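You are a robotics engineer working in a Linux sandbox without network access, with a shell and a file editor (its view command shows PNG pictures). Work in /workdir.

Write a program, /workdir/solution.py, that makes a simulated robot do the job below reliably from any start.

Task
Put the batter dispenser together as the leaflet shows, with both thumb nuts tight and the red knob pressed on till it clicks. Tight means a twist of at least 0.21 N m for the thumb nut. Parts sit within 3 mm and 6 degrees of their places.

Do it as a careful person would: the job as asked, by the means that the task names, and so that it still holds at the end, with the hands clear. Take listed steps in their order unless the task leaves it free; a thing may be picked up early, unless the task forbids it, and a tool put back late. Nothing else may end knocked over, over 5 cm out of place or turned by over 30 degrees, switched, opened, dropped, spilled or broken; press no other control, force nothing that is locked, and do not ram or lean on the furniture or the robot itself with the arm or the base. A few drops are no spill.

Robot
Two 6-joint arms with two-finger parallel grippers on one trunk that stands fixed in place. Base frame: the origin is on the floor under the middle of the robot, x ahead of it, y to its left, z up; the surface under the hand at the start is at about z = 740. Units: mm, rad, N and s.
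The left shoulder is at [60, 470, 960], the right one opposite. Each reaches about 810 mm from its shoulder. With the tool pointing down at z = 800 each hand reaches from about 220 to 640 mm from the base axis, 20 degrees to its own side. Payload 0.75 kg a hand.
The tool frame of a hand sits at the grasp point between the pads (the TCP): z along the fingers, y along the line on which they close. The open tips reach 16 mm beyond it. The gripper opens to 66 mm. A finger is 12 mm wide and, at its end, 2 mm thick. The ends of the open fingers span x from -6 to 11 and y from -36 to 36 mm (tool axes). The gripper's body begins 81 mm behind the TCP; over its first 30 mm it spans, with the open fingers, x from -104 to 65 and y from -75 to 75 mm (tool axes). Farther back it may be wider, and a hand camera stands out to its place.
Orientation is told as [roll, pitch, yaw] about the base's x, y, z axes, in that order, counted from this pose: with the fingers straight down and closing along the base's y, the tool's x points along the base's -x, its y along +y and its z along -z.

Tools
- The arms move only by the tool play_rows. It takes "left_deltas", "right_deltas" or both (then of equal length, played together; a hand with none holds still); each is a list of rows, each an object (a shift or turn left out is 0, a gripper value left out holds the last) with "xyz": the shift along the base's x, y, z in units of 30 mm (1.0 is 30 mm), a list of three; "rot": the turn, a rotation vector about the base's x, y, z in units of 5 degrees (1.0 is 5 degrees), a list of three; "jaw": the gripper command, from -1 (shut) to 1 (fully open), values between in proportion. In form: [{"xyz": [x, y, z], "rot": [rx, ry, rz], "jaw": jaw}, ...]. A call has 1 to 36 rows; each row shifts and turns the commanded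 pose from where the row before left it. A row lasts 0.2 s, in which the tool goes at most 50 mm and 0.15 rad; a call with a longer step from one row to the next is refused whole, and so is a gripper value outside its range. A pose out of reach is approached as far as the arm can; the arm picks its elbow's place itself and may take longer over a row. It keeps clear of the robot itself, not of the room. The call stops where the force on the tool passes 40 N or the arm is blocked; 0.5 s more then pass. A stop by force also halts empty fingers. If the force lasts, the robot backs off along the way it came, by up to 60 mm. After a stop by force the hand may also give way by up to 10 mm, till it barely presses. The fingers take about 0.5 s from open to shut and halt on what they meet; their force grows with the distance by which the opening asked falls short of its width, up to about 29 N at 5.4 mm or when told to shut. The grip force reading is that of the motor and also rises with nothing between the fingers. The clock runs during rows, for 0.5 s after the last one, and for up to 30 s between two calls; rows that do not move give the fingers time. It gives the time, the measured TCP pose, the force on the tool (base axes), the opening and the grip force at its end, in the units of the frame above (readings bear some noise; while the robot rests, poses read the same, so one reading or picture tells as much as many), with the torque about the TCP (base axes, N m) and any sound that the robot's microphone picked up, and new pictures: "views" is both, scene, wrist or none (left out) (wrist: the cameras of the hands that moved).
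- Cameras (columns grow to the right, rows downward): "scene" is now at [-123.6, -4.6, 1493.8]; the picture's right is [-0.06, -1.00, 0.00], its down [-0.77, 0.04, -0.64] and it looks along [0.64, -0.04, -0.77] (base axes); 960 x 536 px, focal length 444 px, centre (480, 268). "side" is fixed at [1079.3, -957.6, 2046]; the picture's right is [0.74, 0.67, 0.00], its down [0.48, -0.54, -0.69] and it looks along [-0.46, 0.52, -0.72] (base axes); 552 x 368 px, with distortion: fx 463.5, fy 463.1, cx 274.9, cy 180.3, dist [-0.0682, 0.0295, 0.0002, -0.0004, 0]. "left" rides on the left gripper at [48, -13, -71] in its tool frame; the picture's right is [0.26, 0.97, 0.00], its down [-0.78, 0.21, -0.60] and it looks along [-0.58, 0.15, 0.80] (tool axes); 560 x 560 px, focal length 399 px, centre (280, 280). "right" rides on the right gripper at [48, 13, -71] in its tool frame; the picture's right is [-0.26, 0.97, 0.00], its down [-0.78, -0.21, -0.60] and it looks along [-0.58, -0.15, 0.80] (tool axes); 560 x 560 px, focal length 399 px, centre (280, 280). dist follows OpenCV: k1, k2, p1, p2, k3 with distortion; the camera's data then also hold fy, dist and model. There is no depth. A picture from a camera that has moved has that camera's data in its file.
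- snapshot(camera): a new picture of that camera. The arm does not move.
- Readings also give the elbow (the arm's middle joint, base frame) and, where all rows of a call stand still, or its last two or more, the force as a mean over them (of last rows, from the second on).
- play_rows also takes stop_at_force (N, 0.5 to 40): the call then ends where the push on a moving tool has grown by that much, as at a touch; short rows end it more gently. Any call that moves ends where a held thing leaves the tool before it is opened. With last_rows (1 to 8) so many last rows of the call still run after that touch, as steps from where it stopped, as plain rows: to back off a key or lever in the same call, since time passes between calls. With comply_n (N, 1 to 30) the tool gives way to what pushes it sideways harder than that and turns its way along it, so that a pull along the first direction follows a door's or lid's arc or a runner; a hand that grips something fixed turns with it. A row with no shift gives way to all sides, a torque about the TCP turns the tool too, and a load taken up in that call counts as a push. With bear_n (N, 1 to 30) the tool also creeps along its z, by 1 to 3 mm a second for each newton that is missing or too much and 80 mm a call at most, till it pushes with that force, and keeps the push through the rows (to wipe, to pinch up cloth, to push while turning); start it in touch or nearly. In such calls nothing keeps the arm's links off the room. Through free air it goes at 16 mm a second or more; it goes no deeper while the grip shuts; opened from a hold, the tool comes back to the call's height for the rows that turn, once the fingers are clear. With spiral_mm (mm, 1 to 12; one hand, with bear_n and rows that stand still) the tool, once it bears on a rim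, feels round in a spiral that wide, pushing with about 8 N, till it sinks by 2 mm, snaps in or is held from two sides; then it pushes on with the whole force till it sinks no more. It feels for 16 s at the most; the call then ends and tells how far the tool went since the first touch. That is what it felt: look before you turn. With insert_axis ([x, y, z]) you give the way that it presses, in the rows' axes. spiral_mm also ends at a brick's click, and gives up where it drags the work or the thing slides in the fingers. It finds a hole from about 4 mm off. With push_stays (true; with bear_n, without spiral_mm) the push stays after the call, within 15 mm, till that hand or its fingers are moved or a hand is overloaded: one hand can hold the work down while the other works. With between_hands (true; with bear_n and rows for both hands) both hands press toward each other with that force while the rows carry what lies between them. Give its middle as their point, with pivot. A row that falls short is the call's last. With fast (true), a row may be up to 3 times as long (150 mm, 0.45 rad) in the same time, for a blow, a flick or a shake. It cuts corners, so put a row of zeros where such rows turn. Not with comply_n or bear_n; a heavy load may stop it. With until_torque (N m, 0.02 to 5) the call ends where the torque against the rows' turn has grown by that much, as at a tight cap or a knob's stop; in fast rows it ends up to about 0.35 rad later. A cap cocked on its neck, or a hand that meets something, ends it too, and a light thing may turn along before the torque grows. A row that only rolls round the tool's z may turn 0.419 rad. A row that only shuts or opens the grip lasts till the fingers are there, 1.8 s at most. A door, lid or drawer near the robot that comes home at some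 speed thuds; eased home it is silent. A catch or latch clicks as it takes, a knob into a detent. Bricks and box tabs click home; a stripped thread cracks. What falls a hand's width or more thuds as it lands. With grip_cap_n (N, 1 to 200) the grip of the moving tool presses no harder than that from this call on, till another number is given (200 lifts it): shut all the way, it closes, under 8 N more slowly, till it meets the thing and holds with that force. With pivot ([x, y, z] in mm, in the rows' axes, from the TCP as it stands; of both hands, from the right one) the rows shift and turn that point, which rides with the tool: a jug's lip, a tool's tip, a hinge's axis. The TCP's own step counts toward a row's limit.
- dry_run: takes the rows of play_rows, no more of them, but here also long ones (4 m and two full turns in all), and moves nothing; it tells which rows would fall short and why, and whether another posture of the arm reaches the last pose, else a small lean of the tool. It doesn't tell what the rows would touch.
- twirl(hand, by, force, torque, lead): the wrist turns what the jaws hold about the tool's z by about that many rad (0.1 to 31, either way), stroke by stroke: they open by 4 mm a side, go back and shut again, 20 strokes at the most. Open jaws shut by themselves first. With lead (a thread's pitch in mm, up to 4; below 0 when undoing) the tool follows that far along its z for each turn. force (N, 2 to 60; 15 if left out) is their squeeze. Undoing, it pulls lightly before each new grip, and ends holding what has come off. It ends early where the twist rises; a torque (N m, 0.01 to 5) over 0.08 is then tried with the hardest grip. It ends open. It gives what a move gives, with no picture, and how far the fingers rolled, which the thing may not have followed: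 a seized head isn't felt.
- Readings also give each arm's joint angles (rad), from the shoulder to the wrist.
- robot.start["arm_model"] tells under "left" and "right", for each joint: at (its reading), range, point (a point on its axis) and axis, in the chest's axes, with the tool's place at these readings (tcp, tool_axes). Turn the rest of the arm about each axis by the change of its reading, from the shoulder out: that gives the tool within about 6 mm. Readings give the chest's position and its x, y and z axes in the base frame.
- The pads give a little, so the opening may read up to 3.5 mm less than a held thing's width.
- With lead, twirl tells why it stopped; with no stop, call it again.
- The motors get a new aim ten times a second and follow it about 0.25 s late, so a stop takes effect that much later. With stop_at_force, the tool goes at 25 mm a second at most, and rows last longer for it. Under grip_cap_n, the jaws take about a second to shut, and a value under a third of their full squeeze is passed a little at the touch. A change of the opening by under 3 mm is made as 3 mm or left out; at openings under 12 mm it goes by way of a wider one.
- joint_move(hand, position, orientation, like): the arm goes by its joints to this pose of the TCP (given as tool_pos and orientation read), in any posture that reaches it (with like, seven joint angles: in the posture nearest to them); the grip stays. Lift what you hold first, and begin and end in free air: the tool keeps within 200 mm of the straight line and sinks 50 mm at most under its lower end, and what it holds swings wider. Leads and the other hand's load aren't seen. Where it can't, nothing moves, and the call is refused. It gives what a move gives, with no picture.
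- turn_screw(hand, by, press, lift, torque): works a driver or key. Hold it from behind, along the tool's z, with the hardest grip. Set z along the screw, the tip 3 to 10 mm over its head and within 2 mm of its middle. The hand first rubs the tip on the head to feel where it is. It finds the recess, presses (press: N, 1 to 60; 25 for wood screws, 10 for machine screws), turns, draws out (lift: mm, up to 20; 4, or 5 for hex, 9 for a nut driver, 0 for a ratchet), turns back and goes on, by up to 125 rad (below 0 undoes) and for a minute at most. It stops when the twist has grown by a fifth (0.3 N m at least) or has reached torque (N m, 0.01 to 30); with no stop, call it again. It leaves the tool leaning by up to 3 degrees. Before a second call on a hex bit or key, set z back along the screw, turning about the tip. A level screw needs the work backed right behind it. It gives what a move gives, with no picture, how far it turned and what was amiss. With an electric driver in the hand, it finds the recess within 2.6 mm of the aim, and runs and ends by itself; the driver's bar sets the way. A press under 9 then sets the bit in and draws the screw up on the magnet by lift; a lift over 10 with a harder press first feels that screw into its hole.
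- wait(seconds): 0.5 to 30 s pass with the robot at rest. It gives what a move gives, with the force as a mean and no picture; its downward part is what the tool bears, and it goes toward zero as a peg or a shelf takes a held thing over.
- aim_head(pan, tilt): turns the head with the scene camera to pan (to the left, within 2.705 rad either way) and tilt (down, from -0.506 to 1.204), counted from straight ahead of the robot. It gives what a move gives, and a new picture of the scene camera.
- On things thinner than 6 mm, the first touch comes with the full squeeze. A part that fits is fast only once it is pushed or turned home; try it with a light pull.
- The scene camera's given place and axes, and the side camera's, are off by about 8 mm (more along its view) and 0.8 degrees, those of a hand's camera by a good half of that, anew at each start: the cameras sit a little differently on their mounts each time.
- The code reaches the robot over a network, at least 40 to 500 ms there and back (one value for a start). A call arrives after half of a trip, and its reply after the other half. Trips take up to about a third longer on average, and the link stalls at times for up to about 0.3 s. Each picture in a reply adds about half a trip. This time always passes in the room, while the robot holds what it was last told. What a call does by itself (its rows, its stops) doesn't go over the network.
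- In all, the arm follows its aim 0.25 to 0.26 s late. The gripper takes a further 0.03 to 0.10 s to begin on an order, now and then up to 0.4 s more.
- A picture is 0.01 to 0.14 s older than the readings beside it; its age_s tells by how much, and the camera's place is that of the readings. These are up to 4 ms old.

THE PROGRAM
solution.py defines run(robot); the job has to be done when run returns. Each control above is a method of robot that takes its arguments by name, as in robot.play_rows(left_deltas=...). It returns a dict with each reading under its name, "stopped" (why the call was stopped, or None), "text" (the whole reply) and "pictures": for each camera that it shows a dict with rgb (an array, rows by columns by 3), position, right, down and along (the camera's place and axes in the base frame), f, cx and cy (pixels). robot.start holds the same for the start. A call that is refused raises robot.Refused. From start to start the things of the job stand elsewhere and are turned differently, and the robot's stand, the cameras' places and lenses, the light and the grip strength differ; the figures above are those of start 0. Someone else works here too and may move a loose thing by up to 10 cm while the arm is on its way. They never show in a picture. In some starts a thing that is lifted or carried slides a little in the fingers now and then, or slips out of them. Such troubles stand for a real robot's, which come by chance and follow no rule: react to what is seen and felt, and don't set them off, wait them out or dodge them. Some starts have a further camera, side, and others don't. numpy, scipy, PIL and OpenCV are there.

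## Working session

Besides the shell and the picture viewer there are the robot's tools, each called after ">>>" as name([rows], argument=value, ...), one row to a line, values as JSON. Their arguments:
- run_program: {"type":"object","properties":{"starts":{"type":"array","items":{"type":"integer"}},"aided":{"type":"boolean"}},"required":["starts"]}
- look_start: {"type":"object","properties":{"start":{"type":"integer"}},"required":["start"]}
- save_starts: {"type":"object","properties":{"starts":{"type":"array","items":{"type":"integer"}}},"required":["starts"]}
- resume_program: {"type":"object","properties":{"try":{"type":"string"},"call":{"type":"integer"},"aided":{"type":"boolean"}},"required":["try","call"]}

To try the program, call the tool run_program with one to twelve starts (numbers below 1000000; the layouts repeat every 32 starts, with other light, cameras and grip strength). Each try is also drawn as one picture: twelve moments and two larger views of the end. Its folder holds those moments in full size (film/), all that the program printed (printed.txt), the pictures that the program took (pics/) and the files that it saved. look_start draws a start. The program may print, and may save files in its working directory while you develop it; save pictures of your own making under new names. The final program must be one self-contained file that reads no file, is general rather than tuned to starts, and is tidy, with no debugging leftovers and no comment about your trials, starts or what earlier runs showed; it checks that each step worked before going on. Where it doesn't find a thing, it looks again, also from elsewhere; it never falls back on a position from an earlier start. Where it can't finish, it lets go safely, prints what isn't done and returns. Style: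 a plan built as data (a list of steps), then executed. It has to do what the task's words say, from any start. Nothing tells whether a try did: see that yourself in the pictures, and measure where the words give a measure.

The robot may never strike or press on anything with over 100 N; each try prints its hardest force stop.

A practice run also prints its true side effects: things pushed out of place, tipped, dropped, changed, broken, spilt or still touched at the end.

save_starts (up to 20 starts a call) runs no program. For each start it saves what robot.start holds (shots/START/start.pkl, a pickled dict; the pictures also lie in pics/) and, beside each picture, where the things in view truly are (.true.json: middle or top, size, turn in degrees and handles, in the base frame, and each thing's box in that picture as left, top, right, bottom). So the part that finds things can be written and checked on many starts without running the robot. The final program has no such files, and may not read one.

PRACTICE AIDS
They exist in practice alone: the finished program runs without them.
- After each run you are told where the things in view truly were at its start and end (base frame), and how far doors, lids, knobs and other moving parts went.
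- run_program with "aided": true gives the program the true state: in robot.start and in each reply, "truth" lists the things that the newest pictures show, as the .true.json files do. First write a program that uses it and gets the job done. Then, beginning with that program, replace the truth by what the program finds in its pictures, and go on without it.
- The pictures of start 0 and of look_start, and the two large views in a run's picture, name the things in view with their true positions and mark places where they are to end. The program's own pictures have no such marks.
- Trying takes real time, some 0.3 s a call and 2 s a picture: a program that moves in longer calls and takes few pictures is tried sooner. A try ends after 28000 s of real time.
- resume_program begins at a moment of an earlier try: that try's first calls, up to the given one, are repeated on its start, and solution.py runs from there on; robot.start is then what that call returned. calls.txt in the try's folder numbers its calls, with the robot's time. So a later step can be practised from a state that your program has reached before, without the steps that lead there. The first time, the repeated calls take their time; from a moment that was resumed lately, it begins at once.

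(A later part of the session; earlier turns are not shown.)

```bash
cd /workdir; cat > tmp/cams.py <<'E'
import pickle, numpy as np
from scipy.spatial.transform import Rotation as Rot
np.set_printoptions(suppress=True,precision=3,linewidth=200)
R0=np.diag([-1.,1,-1])
for s in range(0,32,5):
    d=pickle.load(open(f'shots/{s}/start.pkl','rb'))
    for h in('left','right'):
        R=Rot.from_euler('xyz',d[h+'_orientation']).as_matrix()@R0
        p=d['pictures'][h]
        print(s,h,R.T@(p['position']-d[h+'_tool_pos']),R.T@p['right'],R.T@p['down'],R.T@p['along'],p['cx'],p['cy'])
E
python3 tmp/cams.py
cat > solution.py <<'E'
import numpy as np, pickle, cv2
from scipy.spatial.transform import Rotation as Rot
np.set_printoptions(suppress=True,precision=3,linewidth=200)
R0=np.diag([-1.,1,-1])
def pose(r,h):
    return np.array(r[h+'_tool_pos'],float), Rot.from_euler('xyz',r[h+'_orientation']).as_matrix()@R0
def ori(roll,pitch,yaw):
    return Rot.from_euler('xyz',[roll,pitch,yaw],degrees=True).as_matrix()@R0
class A:
    def __init__(s,robot):
        s.robot=robot; s.r=robot.start
    def go(s,h,p,R,jaw=None,views='none',step=30,**kw):
        p0,Ra=pose(s.r,h)
        d=np.array(p)-p0; rv=Rot.from_matrix(R@Ra.T).as_rotvec()
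        n=int(max(1,np.ceil(np.linalg.norm(d)/step),np.ceil(np.linalg.norm(rv)/0.12)))
        row={'xyz':list(d/n/30),'rot':list(np.degrees(rv)/n/5)}
        if jaw is not None: row['jaw']=jaw
        s.r=s.robot.play_rows(**{h+'_deltas':[row]*n},views=views,**kw)
        p1,R1=pose(s.r,h)
        print(h,'err',p1-p,np.degrees(Rot.from_matrix(R1@R.T).as_rotvec()),s.r['stopped'],s.r[h+'_force'])
        return s.r
def run(robot):
    a=A(robot)
    a.go('right',[400,-301,1005],ori(0,0,0))
    print(a.r['text'])
    a.go('left',[400,40,1010],ori(0,-25,0),views='wrist')
    print(a.r['text'])
    a.go('left',[480,40,960],ori(0,-25,0),views='wrist')
    a.go('left',[540,80,930],ori(0,-25,0),views='wrist')
    a.go('left',[540,-30,930],ori(0,-25,0),views='wrist')
    a.go('left',[540,-90,930],ori(0,-25,0),views='wrist')
    a.go('left',[520,-90,860],ori(0,-25,0),views='none') if 0 else None
    a.go('left',[480,40,1000],ori(0,0,0),views='wrist')
    a.go('left',[400,300,1000],ori(0,0,0),views='both')
E
```

```text
0 left [ 49.175 -13.483 -71.727] [ 0.256  0.967 -0.001] [-0.776  0.205 -0.596] [-0.576  0.154  0.803] 280.0 280.0
0 right [ 47.966  12.141 -71.422] [-0.257  0.967 -0.   ] [-0.775 -0.206 -0.597] [-0.577 -0.153  0.802] 280.0 280.0
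5 left [ 47.38  -11.735 -71.448] [ 0.255  0.967 -0.   ] [-0.776  0.204 -0.597] [-0.577  0.153  0.802] 280.0 280.0
5 right [ 48.6    13.351 -71.145] [-0.256  0.967 -0.001] [-0.775 -0.206 -0.597] [-0.577 -0.152  0.802] 280.0 280.0
10 left [ 45.7   -12.968 -69.098] [0.256 0.967 0.001] [-0.776  0.206 -0.596] [-0.576  0.152  0.803] 280.0 280.0
10 right [ 47.587  12.696 -71.218] [-0.258  0.966  0.001] [-0.776 -0.206 -0.595] [-0.575 -0.154  0.803] 280.0 280.0
15 left [ 48.685 -11.536 -71.833] [0.258 0.966 0.   ] [-0.776  0.207 -0.596] [-0.576  0.154  0.803] 280.0 280.0
15 right [ 48.744  12.505 -71.084] [-0.254  0.967  0.   ] [-0.776 -0.204 -0.597] [-0.578 -0.152  0.802] 280.0 280.0
20 left [ 47.548 -11.989 -71.444] [ 0.256  0.967 -0.001] [-0.775  0.205 -0.599] [-0.578  0.154  0.801] 280.0 280.0
20 right [ 48.346  13.176 -71.07 ] [-0.258  0.966 -0.002] [-0.775 -0.208 -0.597] [-0.577 -0.153  0.802] 280.0 280.0
25 left [ 48.486 -13.691 -71.565] [ 0.256  0.967 -0.   ] [-0.775  0.205 -0.597] [-0.577  0.153  0.802] 280.0 280.0
25 right [ 47.686  12.296 -70.953] [-0.257  0.966 -0.001] [-0.775 -0.207 -0.598] [-0.578 -0.153  0.802] 280.0 280.0
30 left [ 47.43  -13.334 -71.563] [ 0.256  0.967 -0.001] [-0.777  0.205 -0.596] [-0.576  0.153  0.803] 280.0 280.0
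30 right [ 47.456  12.794 -71.015] [-0.256  0.967 -0.001] [-0.776 -0.206 -0.596] [-0.576 -0.152  0.803] 280.0 280.0
```

>>> run_program(starts=[1], aided=true)

```text
start 1: the program ran to its end; ended at 12 s after 8 calls; force stops 0; side effects: none; picture: runs/003_start1/film.png
truly, at the start (base frame, mm): dispenser base middle [423.0, -20.0, 759.0], turned -88.0 degrees; drip catcher middle [309.0, 282.0, 758.0], turned 113.0 degrees; square post middle [530.0, -195.0, 829.0], turned -90.0 degrees; square post middle [530.0, -270.0, 829.0], turned -90.0 degrees; batter funnel middle [505.0, 185.0, 800.0], turned -90.0 degrees; valve rod middle [435.0, -270.0, 815.0], turned -90.0 degrees; coil spring middle [456.0, -226.0, 763.0], turned -14.0 degrees; portion ring middle [540.0, -151.0, 757.0], turned -80.0 degrees; bridge bar middle [311.0, -28.0, 754.0], turned -92.0 degrees; thumb nut middle [255.0, -57.0, 748.0], turned -75.0 degrees; thumb nut middle [335.0, 147.0, 756.0], turned 78.0 degrees; lift knob middle [254.0, -176.0, 751.0], turned 4.0 degrees
truly, at the end (base frame, mm): dispenser base middle [423.0, -20.0, 759.0], turned -88.0 degrees; drip catcher middle [309.0, 282.0, 758.0], turned 113.0 degrees; square post middle [530.0, -195.0, 829.0], turned -90.0 degrees; square post middle [530.0, -270.0, 829.0], turned -90.0 degrees; batter funnel middle [505.0, 185.0, 800.0], turned -90.0 degrees; valve rod middle [435.0, -270.0, 815.0], turned -90.0 degrees; coil spring middle [456.0, -226.0, 763.0], turned -14.0 degrees; portion ring middle [540.0, -151.0, 757.0], turned -80.0 degrees; bridge bar middle [311.0, -28.0, 754.0], turned -92.0 degrees; thumb nut middle [255.0, -57.0, 748.0], turned -75.0 degrees; thumb nut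 middle [335.0, 147.0, 756.0], turned 78.0 degrees; lift knob middle [254.0, -176.0, 751.0], turned 4.0 degrees; number ball middle [370.0, 392.0, 762.0], turned -90.0 degrees; number ball middle [315.0, 365.0, 762.0], turned -90.0 degrees; upper globe half middle [510.0, 405.0, 785.0], turned -90.0 degrees; number ball middle [315.0, 420.0, 762.0], turned -90.0 degrees
right err [-0.2  0.4 -3.8] [-0.402  0.572  0.288] None [9.7, 4.3, 2.4]
time: 1.4
left_tool_pos: [287.7, 16.6, 1045.3]
left_orientation: [0.016, 0.009, -0.005]
left_force: [3.4, -6.3, 3.5]
left_wrist_torque: [0.22, 0.0, 0.01]
left_gripper_width: 66.0
left_finger_force: 0.1
left_joint angles: [1.105, 0.606, 0.0, 0.723, 0.0, 1.831, 1.1]
left_elbow: [159.1, 273.9, 1172.7]
right_tool_pos: [399.8, -300.6, 1001.2]
right_orientation: [-0.007, 0.01, 0.005]
right_force: [9.7, 4.3, 2.4]
right_wrist_torque: [-0.03, 0.24, -0.01]
right_gripper_width: 66.0
right_finger_force: 0.0
right_joint angles: [0.463, 0.093, 0.0, 1.653, 0.0, 1.41, 0.457]
right_elbow: [138.1, -431.1, 1252.8]
right joints allow a turn about the tool's z of: [2.443, -3.491]
chest position: [0.1, -0.0, 960.1]
chest axes: [[1.0, 0.0, 0.0], [0.0, 1.0, 0.0], [0.0, 0.0, 1.0]]
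left err [ -1.2  -0.5 -10.6] [ 0.999  0.868 -0.751] None [8.6, -14.0, 1.7]
time: 3.0
left_tool_pos: [398.8, 39.5, 999.4]
left_orientation: [0.019, -0.421, -0.021]
left_force: [8.6, -14.0, 1.7]
left_wrist_torque: [0.07, 0.13, 0.02]
left_gripper_width: 66.0
left_finger_force: 0.2
left_joint angles: [1.035, 0.532, 0.0, 1.061, -0.374, 1.351, 1.063]
left_elbow: [164.0, 294.9, 1188.0]
right_tool_pos: [399.4, -301.0, 1001.0]
right_orientation: [-0.007, 0.005, 0.0]
right_force: [9.6, 4.4, 2.1]
right_wrist_torque: [-0.03, 0.23, 0.01]
right_gripper_width: 66.0
right_finger_force: 0.1
right_joint angles: [0.464, 0.087, 0.0, 1.662, -0.003, 1.401, 0.464]
right_elbow: [136.1, -431.9, 1254.1]
left joints allow a turn about the tool's z of: [4.014, -1.92]
chest position: [0.1, -0.0, 960.1]
chest axes: [[1.0, 0.0, 0.0], [0.0, 1.0, 0.0], [0.0, 0.0, 1.0]]
left err [-1.   4.9 11.5] [-0.723 -0.501  0.345] None [-8.7, 11.3, -2.2]
left err [ 0.3  1.  -0.8] [-0.207 -0.096  0.419] None [-10.9, 11.5, -1.5]
left err [-1.3 65.5 -7.3] [ 0.261  0.362 -0.052] None [-2.2, 1.7, 0.0]
left err [  0.7 123.4   1.5] [-0.775 -0.614  0.034] None [-2.1, 3.2, 2.1]
left err [ 56.8  -5.5 -69.9] [ -0.37  -24.523   0.027] None [-2.9, 2.7, 0.5]
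left err [ 3.4 -3.2  3.3] [-0.517  0.284  0.574] None [8.2, -3.1, 0.7]
```

```bash
cd /workdir; ls runs/003_start1 runs/003_start1/pics runs/003_start1/film; cat runs/003_start1/calls.txt | cut -c1-400; python3 -c "
import cv2,glob,numpy as np
fs=sorted(glob.glob('runs/003_start1/pics/*left.png'))
print(fs)
ims=[cv2.rotate(cv2.imread(f),cv2.ROTATE_180) for f in fs[1:7]]
cv2.imwrite('tmp/m.png',np.vstack([np.hstack(ims[:3]),np.hstack(ims[3:6])]))
"
```

```text
runs/003_start1:
calls.txt
film
film.png
pics
printed.txt
solution.py

runs/003_start1/film:
00_0s.png
01_0s.png
02_6s.png
03_6s.png
04_6s.png
05_6s.png
06_12s.png
07_12s.png
08_12s.png
09_12s.png
10_12s.png
11_12s.png

runs/003_start1/pics:
000_left.json
000_left.png
000_right.json
000_right.png
000_scene.json
000_scene.png
000_side.json
000_side.png
002_left.json
002_left.png
003_left.json
003_left.png
004_left.json
004_left.png
006_left.json
006_left.png
007_left.json
007_left.png
008_left.json
008_left.png
009_left.json
009_left.png
009_scene.json
009_scene.png
1 1.4 s play_rows
2 3.0 s play_rows
3 4.4 s play_rows
4 5.7 s play_rows
5 6.8 s play_rows
6 7.8 s play_rows
7 8.6 s play_rows
8 11.6 s play_rows
['runs/003_start1/pics/000_left.png', 'runs/003_start1/pics/002_left.png', 'runs/003_start1/pics/003_left.png', 'runs/003_start1/pics/004_left.png', 'runs/003_start1/pics/006_left.png', 'runs/003_start1/pics/007_left.png', 'runs/003_start1/pics/008_left.png', 'runs/003_start1/pics/009_left.png']
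```

View /workdir/tmp/m.png

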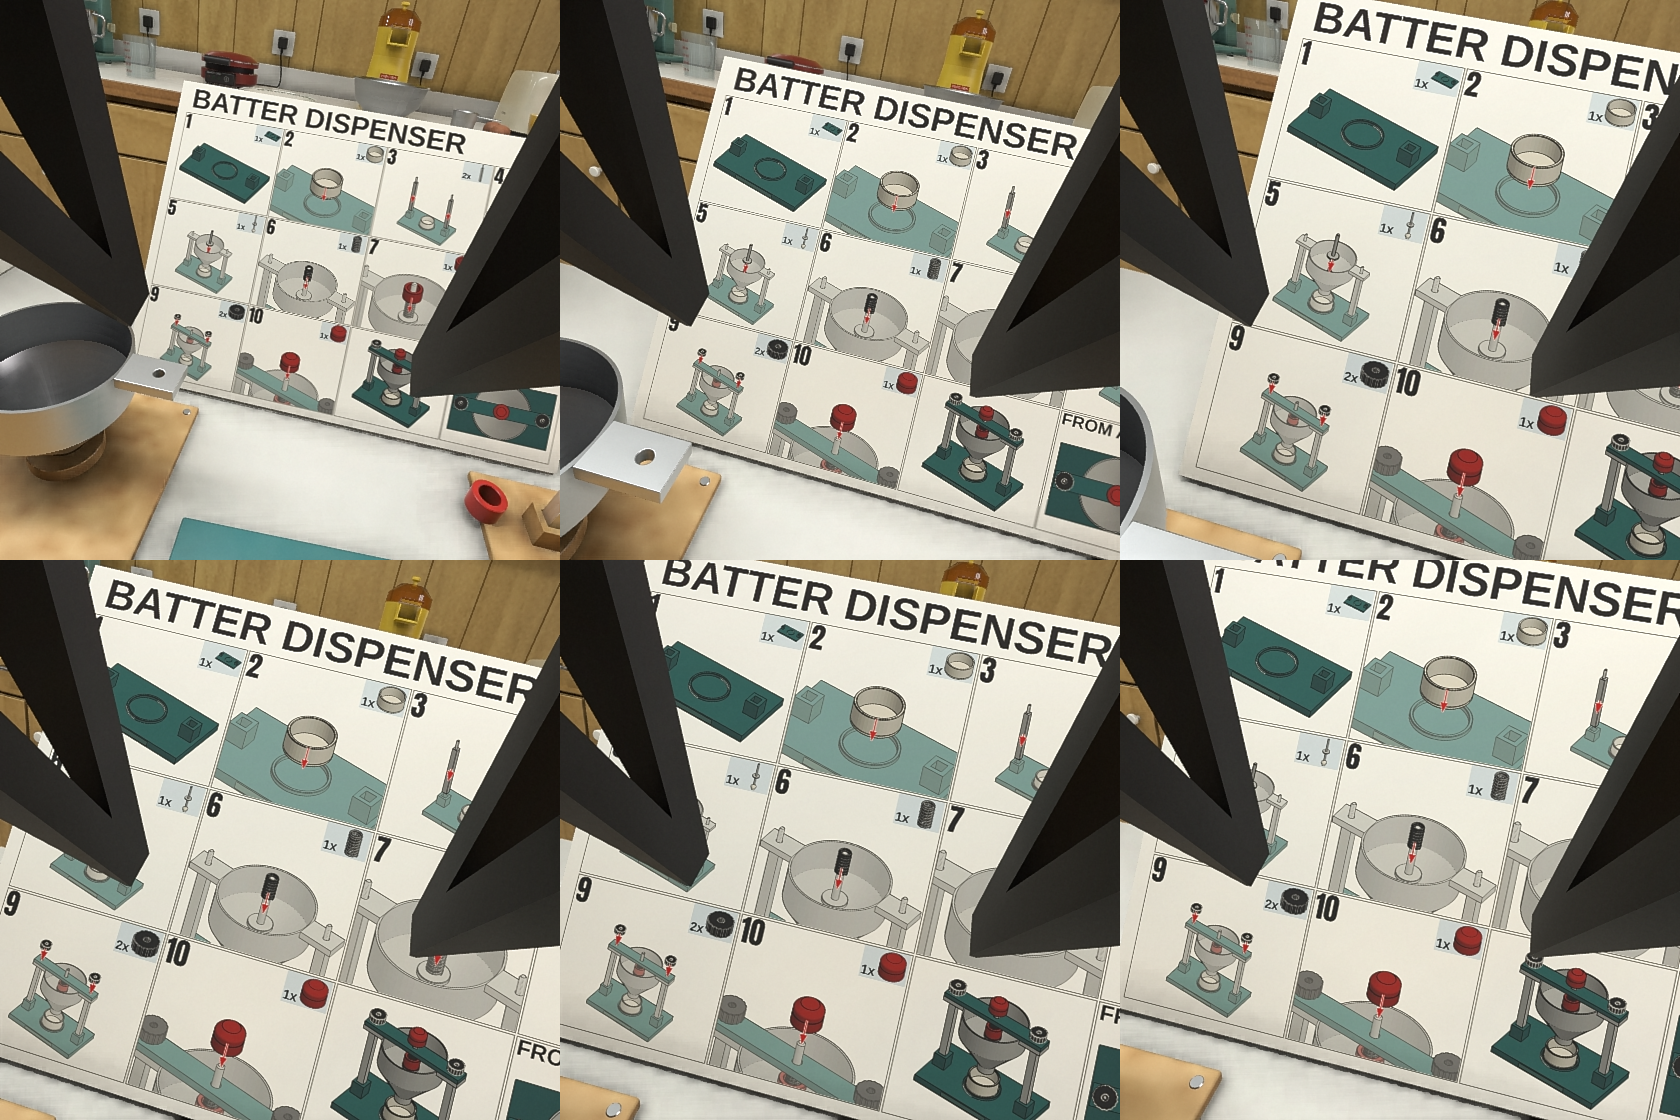

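```bash
cd /workdir; df -h . | tail -1; which gcc g++ cc; python3 -V; pip list 2>/dev/null | head -40; mkdir -p dev; cat > dev/basic.py <<'E'
import numpy as np, pickle, cv2, os, time
from scipy.spatial.transform import Rotation as Rot
np.set_printoptions(suppress=True,precision=2,linewidth=200)
R0=np.diag([-1.,1,-1])
SH={'left':np.array([60,470,960.]),'right':np.array([60,-470,960.])}
def pose(r,h):
    return np.array(r[h+'_tool_pos'],float), Rot.from_euler('xyz',r[h+'_orientation']).as_matrix()@R0
def ori(yaw,tilt=0,roll=0):
    # yaw about z, tilt outward (fingers point along heading), roll about the tool z
    return Rot.from_euler('z',yaw,degrees=True).as_matrix()@Rot.from_euler('y',-tilt,degrees=True).as_matrix()@Rot.from_euler('z',roll,degrees=True).as_matrix()@R0
def rv(R): return np.degrees(Rot.from_matrix(R).as_rotvec())
class A:
    def __init__(s,robot):
        s.robot=robot; s.r=robot.start; s.n=0; s.log=[]
        s.cmd={h:pose(s.r,h) for h in SH}
        s.keep(s.r,'start')
    def keep(s,r,tag=''):
        d={k:v for k,v in r.items() if k!='pictures'}
        d['tag']=tag; d['cmd']=dict(s.cmd)
        d['pictures']={c:{k:(cv2.imencode('.png',v[:,:,::-1])[1] if k=='rgb' else v) for k,v in p.items()} for c,p in (r.get('pictures') or {}).items()}
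        s.log.append(d)
    def save(s): pickle.dump(s.log,open('log.pkl','wb'))
    def rows(s,h,p,R,step=30):
        p0,Ra=s.cmd[h]
        d=np.array(p,float)-p0; w=Rot.from_matrix(R@Ra.T).as_rotvec()
        n=int(max(1,np.ceil(np.linalg.norm(d)/step),np.ceil(np.linalg.norm(w)/0.12)))
        return [{'xyz':list(d/n/30),'rot':list(np.degrees(w)/n/5)} for _ in range(n)]
    def go(s,h,p,R,jaw=None,views='none',step=30,pause=1,tag='',quiet=False,**kw):
        rows=s.rows(h,p,R,step)
        if jaw is not None: rows[0]['jaw']=jaw
        rows+=[{}]*pause
        s.r=s.robot.play_rows(**{h+'_deltas':rows},views=views,**kw)
        s.cmd[h]=(np.array(p,float),R)
        p1,R1=pose(s.r,h)
        if not quiet: print(h,np.array(p,float),'err',p1-p,rv(R1@R.T),s.r['stopped'],s.r[h+'_force'],s.r[h+'_gripper_width'])
        s.keep(s.r,tag)
        return s.r
E
cat > dev/e1.py <<'E'
def run(robot):
    print(os.getcwd(), os.cpu_count(), [m for m in dir(robot) if m[0]!='_'])
    a=A(robot)
    h='right'
    P=np.array([400,-200,950.]); R=ori(30)
    a.go(h,P,R)
    for ax in range(3):
        for d in [1,2,3,4,5,6,4,2,0,-2,-4,-6,0]:
            e=np.zeros(3); e[ax]=d
            a.go(h,P+e,R,pause=0)
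    r=robot.wait(seconds=2); print(pose(r,h)[0]-P)
    r=robot.wait(seconds=5); print(pose(r,h)[0]-P)
    r=robot.dry_run(right_deltas=a.rows(h,[500,50,950],R,100)); print(r)
    a.go(h,[500,50,950],R); print(a.r['text'])
    a.go(h,P,R)
    a.go(h,P,R)
    a.save()
E
cat dev/basic.py dev/e1.py > solution.py
```

```text
/dev/vda        252G  1.6G   80G   2% /
Python 3.13.15which: no gcc in (/usr/local/sbin:/usr/local/bin:/usr/sbin:/usr/bin:/sbin:/bin)
which: no g++ in (/usr/local/sbin:/usr/local/bin:/usr/sbin:/usr/bin:/sbin:/bin)
which: no cc in (/usr/local/sbin:/usr/local/bin:/usr/sbin:/usr/bin:/sbin:/bin)
```

>>> run_program(starts=[1])

```text
start 1: the program ran to its end; ended at 47 s after 46 calls; force stops 0; side effects: none; picture: runs/004_start1/film.png
truly, at the start (base frame, mm): dispenser base middle [423.0, -20.0, 759.0], turned -88.0 degrees; drip catcher middle [309.0, 282.0, 758.0], turned 113.0 degrees; square post middle [530.0, -195.0, 829.0], turned -90.0 degrees; square post middle [530.0, -270.0, 829.0], turned -90.0 degrees; batter funnel middle [505.0, 185.0, 800.0], turned -90.0 degrees; valve rod middle [435.0, -270.0, 815.0], turned -90.0 degrees; coil spring middle [456.0, -226.0, 763.0], turned -14.0 degrees; portion ring middle [540.0, -151.0, 757.0], turned -80.0 degrees; bridge bar middle [311.0, -28.0, 754.0], turned -92.0 degrees; thumb nut middle [255.0, -57.0, 748.0], turned -75.0 degrees; thumb nut middle [335.0, 147.0, 756.0], turned 78.0 degrees; lift knob middle [254.0, -176.0, 751.0], turned 4.0 degrees
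truly, at the end (base frame, mm): dispenser base middle [423.0, -20.0, 759.0], turned -88.0 degrees; drip catcher middle [309.0, 282.0, 758.0], turned 113.0 degrees; square post middle [530.0, -195.0, 829.0], turned -90.0 degrees; square post middle [530.0, -270.0, 829.0], turned -90.0 degrees; batter funnel middle [505.0, 185.0, 800.0], turned -90.0 degrees; valve rod middle [435.0, -270.0, 815.0], turned -90.0 degrees; coil spring middle [456.0, -226.0, 763.0], turned -14.0 degrees; portion ring middle [540.0, -151.0, 757.0], turned -80.0 degrees; bridge bar middle [311.0, -28.0, 754.0], turned -92.0 degrees; thumb nut middle [255.0, -57.0, 748.0], turned -75.0 degrees; thumb nut middle [335.0, 147.0, 756.0], turned 78.0 degrees; lift knob middle [254.0, -176.0, 751.0], turned 4.0 degrees; batter dispenser leaflet middle [691.0, -25.0, 873.0], turned -90.0 degrees
 954.] err [-1.5 -2.8 -5.6] [-0.29  0.5   0.02] None [-3.6, -3.4, -5.0] 66.0
right [ 400. -200.  955.] err [-1.5 -2.7 -6.1] [-0.34  0.6   0.02] None [-3.4, -2.8, -4.3] 66.0
right [ 400. -200.  956.] err [-1.1 -2.5 -5.3] [-0.29  0.5   0.02] None [-3.8, -3.4, -3.8] 66.0
right [ 400. -200.  954.] err [-0.7 -2.2 -3.1] [-0.26  0.45  0.02] None [3.2, 2.0, -0.1] 66.0
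right [ 400. -200.  952.] err [ 0.3 -1.3 -1.2] [-0.06  0.1   0.02] None [6.3, 4.6, 2.3] 66.0
right [ 400. -200.  950.] err [ 0.6 -0.8  0.2] [ 0.16 -0.04  0.02] None [5.3, 4.3, 2.7] 66.0
right [ 400. -200.  948.] err [ 0.  -0.6  0.7] [ 0.16 -0.04  0.02] None [5.2, 4.3, 2.7] 66.0
right [ 400. -200.  946.] err [ 0.2 -0.7  1.8] [ 0.24 -0.19  0.02] None [3.8, 2.2, 2.5] 66.0
right [ 400. -200.  944.] err [-0.1 -0.9  2.2] [ 0.21 -0.14  0.02] None [2.8, 1.5, 3.0] 66.0
right [ 400. -200.  950.] err [-1.8 -2.2 -3.8] [-0.14  0.25  0.02] None [-1.7, -2.1, -3.0] 66.0
[-1.7 -2.  -3.3]
[-1.5 -1.7 -2.4]
{'stopped': None, 'text': 'right hand would fall short: row 2, 3 (row 2: the arm is stretched; short by 22.0 mm and 0.0 rad; no clear posture reaches the last pose from here)', 'right hand would fall short': 'row 2, 3 (row 2: the arm is stretched; short by 22.0 mm and 0.0 rad; no clear posture reaches the last pose from here)', 'pictures': {}}
right [500.  50. 950.] err [ -42.2 -105.7   -2.1] [-0.16  0.04  0.19] None [-8.9, -9.3, -1.5] 66.0
time: 43.5
left_tool_pos: [287.9, 16.8, 1045.0]
left_orientation: [0.014, 0.009, -0.005]
left_force: [0.5, -1.1, 0.9]
left_wrist_torque: [0.06, -0.02, 0.02]
left_gripper_width: 66.0
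left_finger_force: 0.0
left_joint angles: [1.103, 0.604, 0.0, 0.726, 0.003, 1.829, 1.1]
left_elbow: [159.1, 273.9, 1172.7]
right_tool_pos: [457.8, -55.7, 947.9]
right_orientation: [-0.002, 0.002, 0.527]
right_force: [-8.9, -9.3, -1.5]
right_wrist_torque: [0.2, -0.13, 0.02]
right_gripper_width: 66.0
right_finger_force: 0.1
right_joint angles: [0.806, 0.995, 0.0, 0.326, 0.0, 1.822, 0.278]
right_elbow: [256.8, -265.0, 1073.9]
right hand out of reach, approached as far as the arm can: row 6 (row 6: the arm is stretched; short by 22.0 mm and 0.0 rad)
right joints allow a turn about the tool's z of: [2.618, -3.316]
chest position: [0.1, -0.0, 960.1]
chest axes: [[1.0, 0.0, 0.0], [0.0, 1.0, 0.0], [0.0, 0.0, 1.0]]
right [ 400. -200.  950.] err [ -42.5 -103.3   -1.7] [-0.09  0.28  0.08] None [8.3, 5.0, -0.1] 66.0
right [ 400. -200.  950.] err [ -42.8 -103.5   -2.1] [-0.09  0.28  0.08] None [9.2, 4.6, 0.5] 66.0
```

```bash
cd /workdir; ls runs/004_start1; head -32 runs/004_start1/printed.txt | cut -c1-200
```

```text
calls.txt
film
film.png
log.pkl
pics
printed.txt
solution.py
/workdir/runs/004_start1 2 ['Refused', 'start']
right [ 400. -200.  950.] err [-2.3 -1.4 -0.2] [ 0.16 -0.04  0.02] None [-4.8, -4.2, 1.2] 66.0
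right [ 401. -200.  950.] err [-3.2 -1.3 -0.5] [ 0.16 -0.04  0.02] None [-5.7, -4.9, -0.2] 66.0
right [ 402. -200.  950.] err [-3.9 -1.4 -1. ] [0.1  0.06 0.08] None [-8.5, -5.9, -1.8] 66.0
right [ 403. -200.  950.] err [-3.5 -0.7  0.2] [ 0.16 -0.04  0.08] None [-7.9, -6.2, -3.3] 66.0
right [ 404. -200.  950.] err [-3.4 -1.5  0.5] [ 0.16 -0.04  0.08] None [-9.1, -5.8, -2.1] 66.0
right [ 405. -200.  950.] err [-2.7 -0.8  0.4] [ 0.21 -0.14  0.08] None [-8.1, -5.1, -2.0] 66.0
right [ 406. -200.  950.] err [-3.3 -0.5  0.1] [ 0.16 -0.04  0.08] None [-9.0, -6.1, -1.6] 66.0
right [ 404. -200.  950.] err [-1.2 -0.5  0.1] [ 0.16 -0.04  0.08] None [-3.5, -1.5, -0.8] 66.0
right [ 402. -200.  950.] err [ 0.6 -0.7 -0.1] [ 0.16 -0.04  0.02] None [5.2, 4.4, 2.1] 66.0
right [ 400. -200.  950.] err [ 1.3 -1.6 -2.5] [ 0.01  0.21 -0.03] None [8.2, 5.3, 1.5] 66.0
right [ 398. -200.  950.] err [ 1.2 -0.7 -3.9] [-0.2   0.35  0.02] None [9.0, 5.6, 1.1] 66.0
right [ 396. -200.  950.] err [ 0.8 -1.1 -6. ] [-0.34  0.6  -0.03] None [10.1, 7.4, 0.2] 66.0
right [ 394. -200.  950.] err [ 1.6 -0.8 -5.8] [-0.34  0.6  -0.03] None [9.6, 7.3, 0.3] 66.0
right [ 400. -200.  950.] err [-4.  -0.6 -4.6] [-0.26  0.45  0.08] None [-4.2, -3.2, -3.6] 66.0
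right [ 400. -199.  950.] err [-3.5 -1.4 -4.1] [-0.2   0.35  0.08] None [-5.0, -4.4, -2.3] 66.0
right [ 400. -198.  950.] err [-2.9 -2.1 -3.2] [-0.17  0.3   0.08] None [-5.7, -4.3, -3.4] 66.0
right [ 400. -197.  950.] err [-2.7 -3.  -2.8] [-0.17  0.3   0.08] None [-5.1, -4.3, -3.9] 66.0
right [ 400. -196.  950.] err [-2.3 -3.2 -1.4] [0.04 0.16 0.02] None [-6.5, -5.6, -3.1] 66.0
right [ 400. -195.  950.] err [-1.4 -3.4 -0.4] [ 0.16 -0.04  0.02] None [-8.1, -7.2, -2.7] 66.0
right [ 400. -194.  950.] err [-1.1 -2.7  0.3] [ 0.19 -0.09  0.02] None [-8.3, -7.5, -2.2] 66.0
right [ 400. -196.  950.] err [-1.1 -0.7  0.4] [ 0.19 -0.09  0.02] None [-5.8, -4.5, -0.7] 66.0
right [ 400. -198.  950.] err [-1.   1.3  0.4] [ 0.21 -0.14  0.08] None [1.4, 1.0, -0.1] 66.0
right [ 400. -200.  950.] err [-0.7  1.  -0.6] [-0.01  0.13  0.08] None [5.3, 5.4, 1.5] 66.0
right [ 400. -202.  950.] err [-0.9  1.3 -2.6] [-0.14  0.25  0.08] None [7.4, 6.7, 1.2] 66.0
right [ 400. -204.  950.] err [-0.9  0.6 -4.7] [-0.26  0.45  0.14] None [8.1, 7.1, 1.4] 66.0
right [ 400. -206.  950.] err [-0.9  0.6 -5.3] [-0.34  0.6   0.08] None [10.2, 8.2, 0.8] 66.0
right [ 400. -200.  950.] err [-2.3 -3.6 -5.1] [-0.29  0.5   0.02] None [-2.4, -2.4, -3.9] 66.0
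right [ 400. -200.  951.] err [-2.  -3.4 -5.3] [-0.29  0.5   0.02] None [-2.7, -3.5, -3.5] 66.0
right [ 400. -200.  952.] err [-2.1 -3.1 -5.9] [-0.29  0.5   0.02] None [-3.3, -3.6, -4.3] 66.0
right [ 400. -200.  953.] err [-1.9 -3.2 -5.3] [-0.34  0.6   0.02] None [-3.2, -2.3, -3.9] 66.0
right [ 400. -200.  954.] err [-1.5 -2.8 -5.6] [-0.29  0.5   0.02] None [-3.6, -3.4, -5.0] 66.0
```

```bash
cd /workdir; cat > dev/kin.py <<'E'
JOINTS=[0,1,3,4,5,6]
def rodrigues(w):
    return cv2.Rodrigues(np.asarray(w,float))[0]
def logrot(R):
    return Rot.from_matrix(R).as_rotvec()
class Kin:
    def __init__(s,start,h):
        m=start['arm_model'][h]; c=np.array(start['chest position'],float)
        s.q0=np.array(m['at'])[JOINTS]; s.lim=np.array(m['range'])[JOINTS]
        s.pt=np.array(m['point'])[JOINTS]+c
        ax=np.array(m['axis'],float)[JOINTS]; s.ax=ax/np.linalg.norm(ax,axis=1)[:,None]
        s.p0=np.array(m['tcp'])+c; s.R0=Rot.from_matrix(np.array(m['tool_axes']).T).as_matrix()
    def chain(s,q):
        R=np.eye(3); t=np.zeros(3); P=np.zeros((6,3)); Ax=np.zeros((6,3))
        for j in range(6):
            P[j]=R@s.pt[j]+t; Ax[j]=R@s.ax[j]
            R=R@rodrigues(s.ax[j]*(q[j]-s.q0[j])); t=P[j]-R@s.pt[j]
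        return R@s.p0+t,R@s.R0,P,Ax
    def fk(s,q): return s.chain(q)[:2]
    def jac(s,q):
        p,R,P,Ax=s.chain(q)
        return np.vstack([np.cross(Ax,p-P).T,Ax.T])
    def ik(s,p,R,q):
        q=np.array(q,float)
        for _ in range(30):
            p1,R1,P,Ax=s.chain(q)
            e=np.r_[p-p1,logrot(R@R1.T)]
            if np.abs(e[:3]).max()<1e-3 and np.abs(e[3:]).max()<1e-6: return q
            J=np.vstack([np.cross(Ax,p1-P).T,Ax.T])
            d=np.linalg.solve(J,e); q+=d*min(1,0.4/np.abs(d).max())
        return None
E
cat > tmp/a1.py <<'E'
exec(open('dev/basic.py').read()); exec(open('dev/kin.py').read())
import sys
L=pickle.load(open(sys.argv[1],'rb')); h='right'
K=Kin(L[0],h)
print(K.fk(np.zeros(6))); print(K.chain(np.zeros(6))[2:])
for r in L[:42]:
    q=np.array(r[h+'_joint angles'])[JOINTS]
    p,R=pose(r,h); qm=K.ik(p,R,q); qc=K.ik(*r['cmd'][h],q)
    J=K.jac(qm); tau=J.T@np.r_[np.array(r[h+'_force'])/1000,r[h+'_wrist_torque']]
    print(((qm-q)*1000).round(1),((qc-qm)*1000).round(1),((qm-K.ik(*pose(L[1],h),q))*1000).round(1),tau)
E
python3 tmp/a1.py runs/004_start1/log.pkl
```

```text
(array([ 119.55, -469.96, 1759.82]), array([[ 1., -0., -0.],
       [ 0.,  1., -0.],
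       [ 0.,  0.,  1.]]))
(array([[  60.1 , -470.  ,  912.1 ],
       [  60.1 , -470.  ,  960.1 ],
       [ 119.64, -469.96, 1260.05],
       [ 119.59, -470.  , 1460.07],
       [ 119.57, -469.97, 1560.09],
       [ 119.63, -469.94, 1664.81]]), array([[ 0.,  0.,  1.],
       [-0.,  1.,  0.],
       [-0.,  1., -0.],
       [-0., -0.,  1.],
       [-0.,  1.,  0.],
       [ 0.,  0.,  1.]]))
[ 0.1  0.1  1.3 -0.9  0.1  1.5] [0. 0. 0. 0. 0. 0.] [-425.  -116.8 -160.    -0.7  295.4   98.5] [ 0.01 -0.1  -0.12 -0.01 -0.06  0.02]
[ 1.1 -0.1  0.4 -0.2 -0.3 -1.1] [  0.    9.9 -15.5  -1.8   7.9   0.9] [0. 0. 0. 0. 0. 0.] [-0.16 -0.25  1.64  0.03  1.47  0.03]
[ 1.1 -1.4  0.3 -0.2 -0.9 -1. ] [ -1.5  11.7 -19.3  -1.8   9.8  -0.6] [ 0.   0.7 -0.   0.  -0.7  0. ] [-0.19  0.19  2.2   0.01  1.53  0.07]
[ 0.4 -0.1  0.7  0.1  0.4  1.1] [ -2.1  12.  -21.4  -2.1   9.7  -0.2] [-0.7  3.  -1.7  0.3  0.7 -1.8] [ 0.3   0.81  3.35  0.17  1.98 -0.01]
[-0.2  0.5  1.6 -0.2 -0.1  0.6] [ -2.9  11.9 -17.3  -1.8   7.6  -1.1] [-1.3  5.6 -9.7  0.   4.2 -2.3] [-0.02  1.31  3.54  0.07  1.79  0.04]
[-0.3  1.4  0.2 -0.1  0.4  0.6] [ -1.3  13.6 -18.7  -1.8   7.4   0.5] [ -4.3   6.5 -12.2   0.    5.7  -5.3] [0.42 0.82 3.41 0.3  1.95 0.05]
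[ 0.7 -1.   0.8 -0.4 -3.7 -0.4] [ -1.7  11.6 -16.1  -1.5   8.7   0.1] [ -5.4  11.  -18.6  -0.3   5.6  -6.3] [0.41 0.69 2.96 0.25 1.63 0.03]
[ 0.6  0.1  1.1 -0.1 -1.1  1.4] [ -3.   11.  -16.3  -1.8   7.5  -1.1] [ -5.5  14.2 -22.3   0.    8.1  -6.5] [0.32 0.64 3.32 0.2  2.   0.02]
[ 0.4  0.4  0.7 -0.1 -1.   1.3] [-0.   5.6 -8.1 -1.8  4.8  1.9] [ -5.7  14.5 -22.7   0.    8.3  -6.7] [0.41 0.29 1.16 0.27 0.64 0.02]
[ 0.4 -0.4  0.5 -0.1 -2.1  0.2] [ 2.9  1.3 -2.2 -1.8  3.2  3.8] [ -5.7  13.7 -20.9   0.    7.2  -5.7] [ 0.13 -0.83 -2.35  0.12 -1.2  -0.02]
[ 0.2 -0.1  1.4  0.6 -1.3 -0.1] [ 5.9 -4.1 -2.5 -2.5  3.9  5.9] [ -5.8  14.  -13.    0.7   4.   -5. ] [-0.39 -0.55 -2.95 -0.11 -1.72  0.  ]
[ 0.5  0.4  0.5 -0.8 -0.7  0.5] [ 3.5 -9.6  0.9 -1.1  1.8  4.2] [-0.6 14.5 -8.9 -0.7  3.6 -0.4] [-0.52 -0.54 -3.21 -0.19 -2.02 -0.  ]
[-1.1 -1.3  1.4 -0.  -1.9  0.7] [  4.  -13.   -1.4  -1.9   2.5   3.9] [ 1.8 12.8  1.   0.1  0.4  2.8] [-0.22 -0.05 -3.38 -0.03 -2.26 -0.  ]
[ 0.2  0.1  1.6 -0.  -0.5  0.9] [  4.6 -15.4   2.8  -1.9   0.7   4.6] [ 4.1 10.2  4.2  0.1 -0.3  5. ] [-0.18 -0.11 -3.31  0.02 -2.19  0.04]
[ 0.2 -0.5  0.8 -0.5 -0.1  1.1] [ -4.1   1.3 -18.   -1.4   7.7  -2.3] [ 4.1  8.6  2.5 -0.3  0.1  3.2] [0.01 1.5  2.4  0.1  0.92 0.05]
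[-0.1 -0.6  1.2 -0.8 -0.4  0.9] [ -2.    3.4 -19.4  -1.1   9.   -0.3] [ 3.8  8.5  0.8 -0.7 -0.1  3. ] [-0.18  0.95  2.41 -0.    1.19  0.05]
[-0.3  0.   1.1 -1.   0.1  0.7] [  0.    4.8 -18.3  -0.9   7.6   1.7] [ 3.6  9.1 -3.2 -0.8  2.3  2.8] [0.05 1.34 2.77 0.09 1.2  0.04]
[-0.4  0.4  0.2 -1.  -0.4  0.6] [  1.9   6.5 -19.5  -0.9   7.1   3.6] [ 3.5  9.5 -5.1 -0.8  3.9  2.7] [-0.06  1.53  2.76  0.02  1.08 -0.01]
[-0.2 -1.   1.5  0.5 -1.5 -0.5] [  3.5  10.  -19.8  -2.4   8.2   4.5] [ 3.7  8.1 -7.9  0.6  3.8  3.5] [-0.12  1.2   3.06 -0.03  1.47 -0.01]
[ 0.2 -0.6  0.4 -0.2 -1.8  0.1] [  4.8  11.6 -18.8  -1.7   9.5   5.7] [  4.1   8.5 -12.   -0.    3.5   4.1] [-0.24  1.06  3.58 -0.06  1.93  0.  ]
[ 0.9 -0.7  0.6 -0.3 -0.9 -1.2] [  3.9  10.7 -15.1  -1.6   7.6   4.7] [  6.8  11.4 -18.8  -0.2   6.4   6.9] [-0.25  0.83  3.52 -0.08  2.   -0.02]
[ 0.9 -0.8  0.3 -0.3 -0.6 -1.2] [ 0.4  6.7 -8.7 -1.6  5.3  1.2] [  6.8  11.3 -19.   -0.2   6.7   6.9] [0.04 0.15 2.03 0.07 1.24 0.02]
[ 0.8 -1.1  0.9 -0.5 -1.7 -0.2] [-3.1  3.  -3.1 -1.4  4.4 -1.4] [  6.7  10.9 -18.5  -0.3   5.5   5.8] [-0.05 -0.   -0.48  0.05 -0.37  0.01]
[-0.7 -0.2 -0.  -0.6  1.4  0.3] [-2.2 -2.   0.9 -1.3 -0.7 -0.5] [  2.2  11.9 -16.4  -0.4   8.6   1.3] [ 0.36 -0.57 -2.38  0.2  -1.34  0.04]
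[ 0.8 -0.3  0.1 -1.2 -0.5  1.9] [-3.3 -5.9 -0.2 -0.8  1.1 -1.7] [-0.3 11.8 -9.3 -1.   4.8 -1. ] [ 0.26 -0.37 -2.87  0.2  -1.71  0.02]
[-1.4 -1.2  1.7 -0.6 -1.3 -1.4] [-1.8 -9.  -2.9 -1.3  2.9  1. ] [-5.4 10.9 -0.7 -0.5  1.  -7.3] [ 0.21 -0.54 -3.23  0.18 -1.92  0.04]
[ 0.8  0.3  1.  -0.2 -1.2 -0.3] [ -1.6 -11.4  -1.3  -1.7   0.9   0.2] [ -9.3   9.4   3.7  -0.1   1.1 -10.3] [ 0.07 -0.38 -3.79  0.07 -2.44  0.01]
[-0.8 -1.1  2.5 -0.4 -3.2  1.1] [  3.9   1.9 -20.6  -1.5   8.8   4.7] [-3.9  8.   5.1 -0.3 -0.9 -3.8] [-0.16  1.72  2.06 -0.07  0.65 -0.01]
[-0.9 -0.7  2.1 -0.4 -2.2 -1. ] [  4.    0.7 -19.4  -1.5   8.8   4.8] [-4.   8.4  1.7 -0.3  2.1 -3.9] [-0.45  1.33  1.98 -0.16  0.61 -0.01]
[-0.2 -0.8  2.8 -0.4 -1.8 -0.3] [  3.3  -0.2 -20.2  -1.5  10.5   4.1] [-3.3  8.3  0.4 -0.3  3.4 -3.2] [-0.34  1.69  2.36 -0.13  0.72 -0.  ]
[-0.8 -0.6  0.1 -0.1 -1.3 -0.9] [  3.9  -1.2 -16.6  -1.8   5.9   4.7] [-3.9  8.4 -5.3  0.  11.  -3.9] [0.06 1.55 2.04 0.06 0.59 0.02]
[-0.5 -0.8  1.8 -0.4 -0.8 -0.6] [  3.6  -1.9 -16.5  -1.5   8.5   4.4] [-3.6  8.3 -7.6 -0.3 11.4 -3.5] [-0.21  1.96  2.57 -0.07  0.72  0.02]
[-0.4  0.3  0.5 -0.1 -0.6 -0.6] [  3.5  -3.8 -15.4  -1.8   7.3   4.4] [ -3.5   9.4 -10.8   0.   15.6  -3.5] [-0.07  1.67  2.24  0.03  0.64  0.03]
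[-0.5 -1.2  1.5 -0.4 -2.1 -0.6] [  3.6  -3.1 -13.6  -1.5   6.9   4.4] [ -3.6   7.9 -14.9  -0.3  19.1  -3.5] [-0.14  1.46  2.28 -0.03  0.78 -0.  ]
[-0.5 -0.4 -0.4 -0.6 -0.  -0.5] [ 3.6 -2.3 -7.3 -1.3  0.7  4.3] [ -3.6   8.7 -16.8  -0.4  19.3  -3.4] [-0.17  0.25 -0.78 -0.1  -0.51 -0.01]
[ 0.2 -0.5  0.  -1.6 -0.3  0.4] [ 2.9 -0.5 -3.4 -0.3  1.9  3.4] [ -2.9   8.6 -16.4  -1.5  12.   -2.5] [-0.11 -0.84 -2.61 -0.03 -1.32 -0.02]
[ 0.  -0.9  0.8 -0.2  0.2 -0.1] [ 3.1  1.7 -1.9 -1.8  2.4  4. ] [ -3.1   8.2 -13.6   0.    5.4  -3.1] [ 0.03 -0.97 -2.42  0.03 -1.09  0.01]
[-0.8 -0.7  0.6 -0.2  0.1 -0.9] [ 1.9  3.3 -2.5 -1.8  1.5  2.7] [-1.9  8.4 -8.8  0.   0.4 -1.9] [ 0.09 -1.01 -2.43  0.02 -1.11 -0.03]
[-1.  -1.5  0.9 -0.6 -1.4 -1.1] [ 2.1  5.9 -2.7 -1.3  2.   2.9] [-2.1  7.6 -4.5 -0.4 -6.1 -2. ] [-0.31 -0.93 -1.74 -0.11 -0.66  0.03]
[-1.  -0.5  0.  -0.4 -0.5 -1.1] [ 2.1  6.8 -2.7 -1.5  0.1  2.9] [ -2.1   8.6  -0.4  -0.3 -10.2  -2.1] [-0.23 -1.11 -1.52 -0.08 -0.4  -0.01]
[-0.6 -1.5  1.5 -1.2 -1.8 -0.5] [  1.7   2.3 -16.6  -0.8   9.4   2.3] [-1.7  7.6  1.1 -1.  -1.5 -1.5] [-0.26  1.1   1.37 -0.06  0.29  0.01]Traceback (most recent call last):
  File "/workdir/tmp/a1.py", line 10, in <module>
    print(((qm-q)*1000).round(1),((qc-qm)*1000).round(1),((qm-K.ik(*pose(L[1],h),q))*1000).round(1),tau)
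                                   ~~^~~
TypeError: unsupported operand type(s) for -: 'NoneType' and 'float'
```

```bash
cd /workdir; cat > dev/e2.py <<'E'
CAM={'left':np.array([48,-13,-71.]),'right':np.array([48,13,-71.])}
def viewpose(h,T,d,yaw,tilt,off=24):
    R=ori(yaw,tilt)
    s=1 if h=='left' else -1
    v=np.array([-np.sin(np.radians(off))*0.966,s*np.sin(np.radians(off))*0.257,np.cos(np.radians(off))])
    return np.array(T,float)-R@(CAM[h]+d*v),R
def run(robot):
    a=A(robot)
    K={h:Kin(robot.start,h) for h in SH}
    def ok(h,p,R):
        q=np.array(a.r[h+'_joint angles'])[JOINTS]
        p0,Ra=a.cmd[h]; w=logrot(R@Ra.T)
        for t in np.linspace(0,1,8)[1:]:
            q=K[h].ik(p0+t*(p-p0),rodrigues(w*t)@Ra,q)
            if q is None or (q<K[h].lim[:,0]+.03).any() or (q>K[h].lim[:,1]-.03).any() or q[2]<0.35: return False
        return True
    def see(h,name,T,d,yaw,tilt,**k):
        p,R=viewpose(h,T,d,yaw,tilt,**k)
        if not ok(h,p,R): print('skip',name,p); return
        a.go(h,p,R,views='wrist',tag=name,pause=2,quiet=True); print(len(a.log)-1,name,p,a.r['stopped'])
    def mv(h,p,R): a.go(h,p,R,quiet=True)
    mv('left',[300,300,1020],ori(-30))
    h='right'
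    for yaw in(0,30,60): see(h,'board',[470,-230,780],340,yaw,0)
    see(h,'posttop',[530,-270,895],150,20,0)
    see(h,'posttop',[530,-270,895],140,20,20,off=30)
    see(h,'posts',[530,-230,850],230,20,20,off=30)
    see(h,'rod',[435,-270,840],200,20,10,off=30)
    mv(h,[300,-290,980],ori(10,10))
    see(h,'rod',[435,-270,815],190,10,30,off=30)
    mv(h,[280,-200,900],ori(30,0))
    see(h,'knob',[254,-176,755],140,30,0)
    see(h,'knob',[254,-176,755],140,30,25,off=30)
    see(h,'nut',[255,-57,750],140,50,0)
    see(h,'nut',[255,-57,750],140,50,25,off=30)
    see(h,'bar',[311,-28,754],240,50,0)
    see(h,'bar',[311,-28,754],220,0,0)
    see(h,'bar',[311,-103,754],140,10,0)
    see(h,'bar',[311,-28,754],140,10,0)
    see(h,'bar',[311,-28,754],200,50,25)
    mv(h,[330,-100,920],ori(40,0))
    see(h,'base',[423,-20,759],260,45,0)
    see(h,'base',[423,-20,759],260,0,0)
    see(h,'base',[423,-20,759],260,80,0)
    see(h,'base',[423,-20,759],200,60,0)
    see(h,'base',[423,-20,759],240,50,25)
    see(h,'socket',[425,-95,778],140,60,0)
    see(h,'socket',[425,-95,778],140,30,0,off=12)
    see(h,'socket',[425,-95,778],140,30,20)
    mv(h,[330,-140,960],ori(20,0))
    mv(h,[330,-330,1000],ori(20,0))
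    h='left'
    see(h,'funnel',[505,185,830],280,-30,0)
    see(h,'funnel',[505,185,830],280,0,0,off=14)
    see(h,'funnel',[505,185,830],200,-30,-5,off=12)
    see(h,'ear',[505,260,850],150,-20,0)
    mv(h,[330,220,980],ori(-10,20))
    see(h,'funnel',[505,185,810],230,-5,35,off=30)
    see(h,'funnel',[505,185,800],230,-25,45,off=30)
    mv(h,[300,280,940],ori(-30,0))
    see(h,'cup',[309,282,758],170,-30,0)
    see(h,'cup',[309,282,758],170,-30,25,off=30)
    see(h,'nut',[335,147,756],140,-40,0)
    mv(h,[330,100,920],ori(-40,0))
    see(h,'base',[423,-20,759],260,-45,0)
    see(h,'base',[423,-20,759],260,-20,10)
    see(h,'base',[423,-20,759],260,-80,0)
    a.save()
E
cat dev/basic.py dev/kin.py dev/e2.py > solution.py
cat > tmp/show.py <<'E'
import pickle,cv2,numpy as np,sys
def img(r,c=None):
    ps=r['pictures']; c=c or [k for k in ps if k in('left','right')][0]
    return cv2.imdecode(ps[c]['rgb'],1)
def sheet(ims,out='tmp/m.png',cols=3):
    ims=list(ims)
    while len(ims)%cols: ims.append(np.zeros_like(ims[0]))
    cv2.imwrite(out,np.vstack([np.hstack(ims[i:i+cols]) for i in range(0,len(ims),cols)]))
if __name__=='__main__':
    L=pickle.load(open(sys.argv[1]+'/log.pkl','rb')); ims=[]
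    for i in map(int,sys.argv[2:]):
        im=cv2.rotate(img(L[i]),cv2.ROTATE_180); cv2.putText(im,str(i),(5,25),0,0.9,(0,255,0),2); ims.append(im)
    sheet(ims)
E
```

```text
(no output)
```

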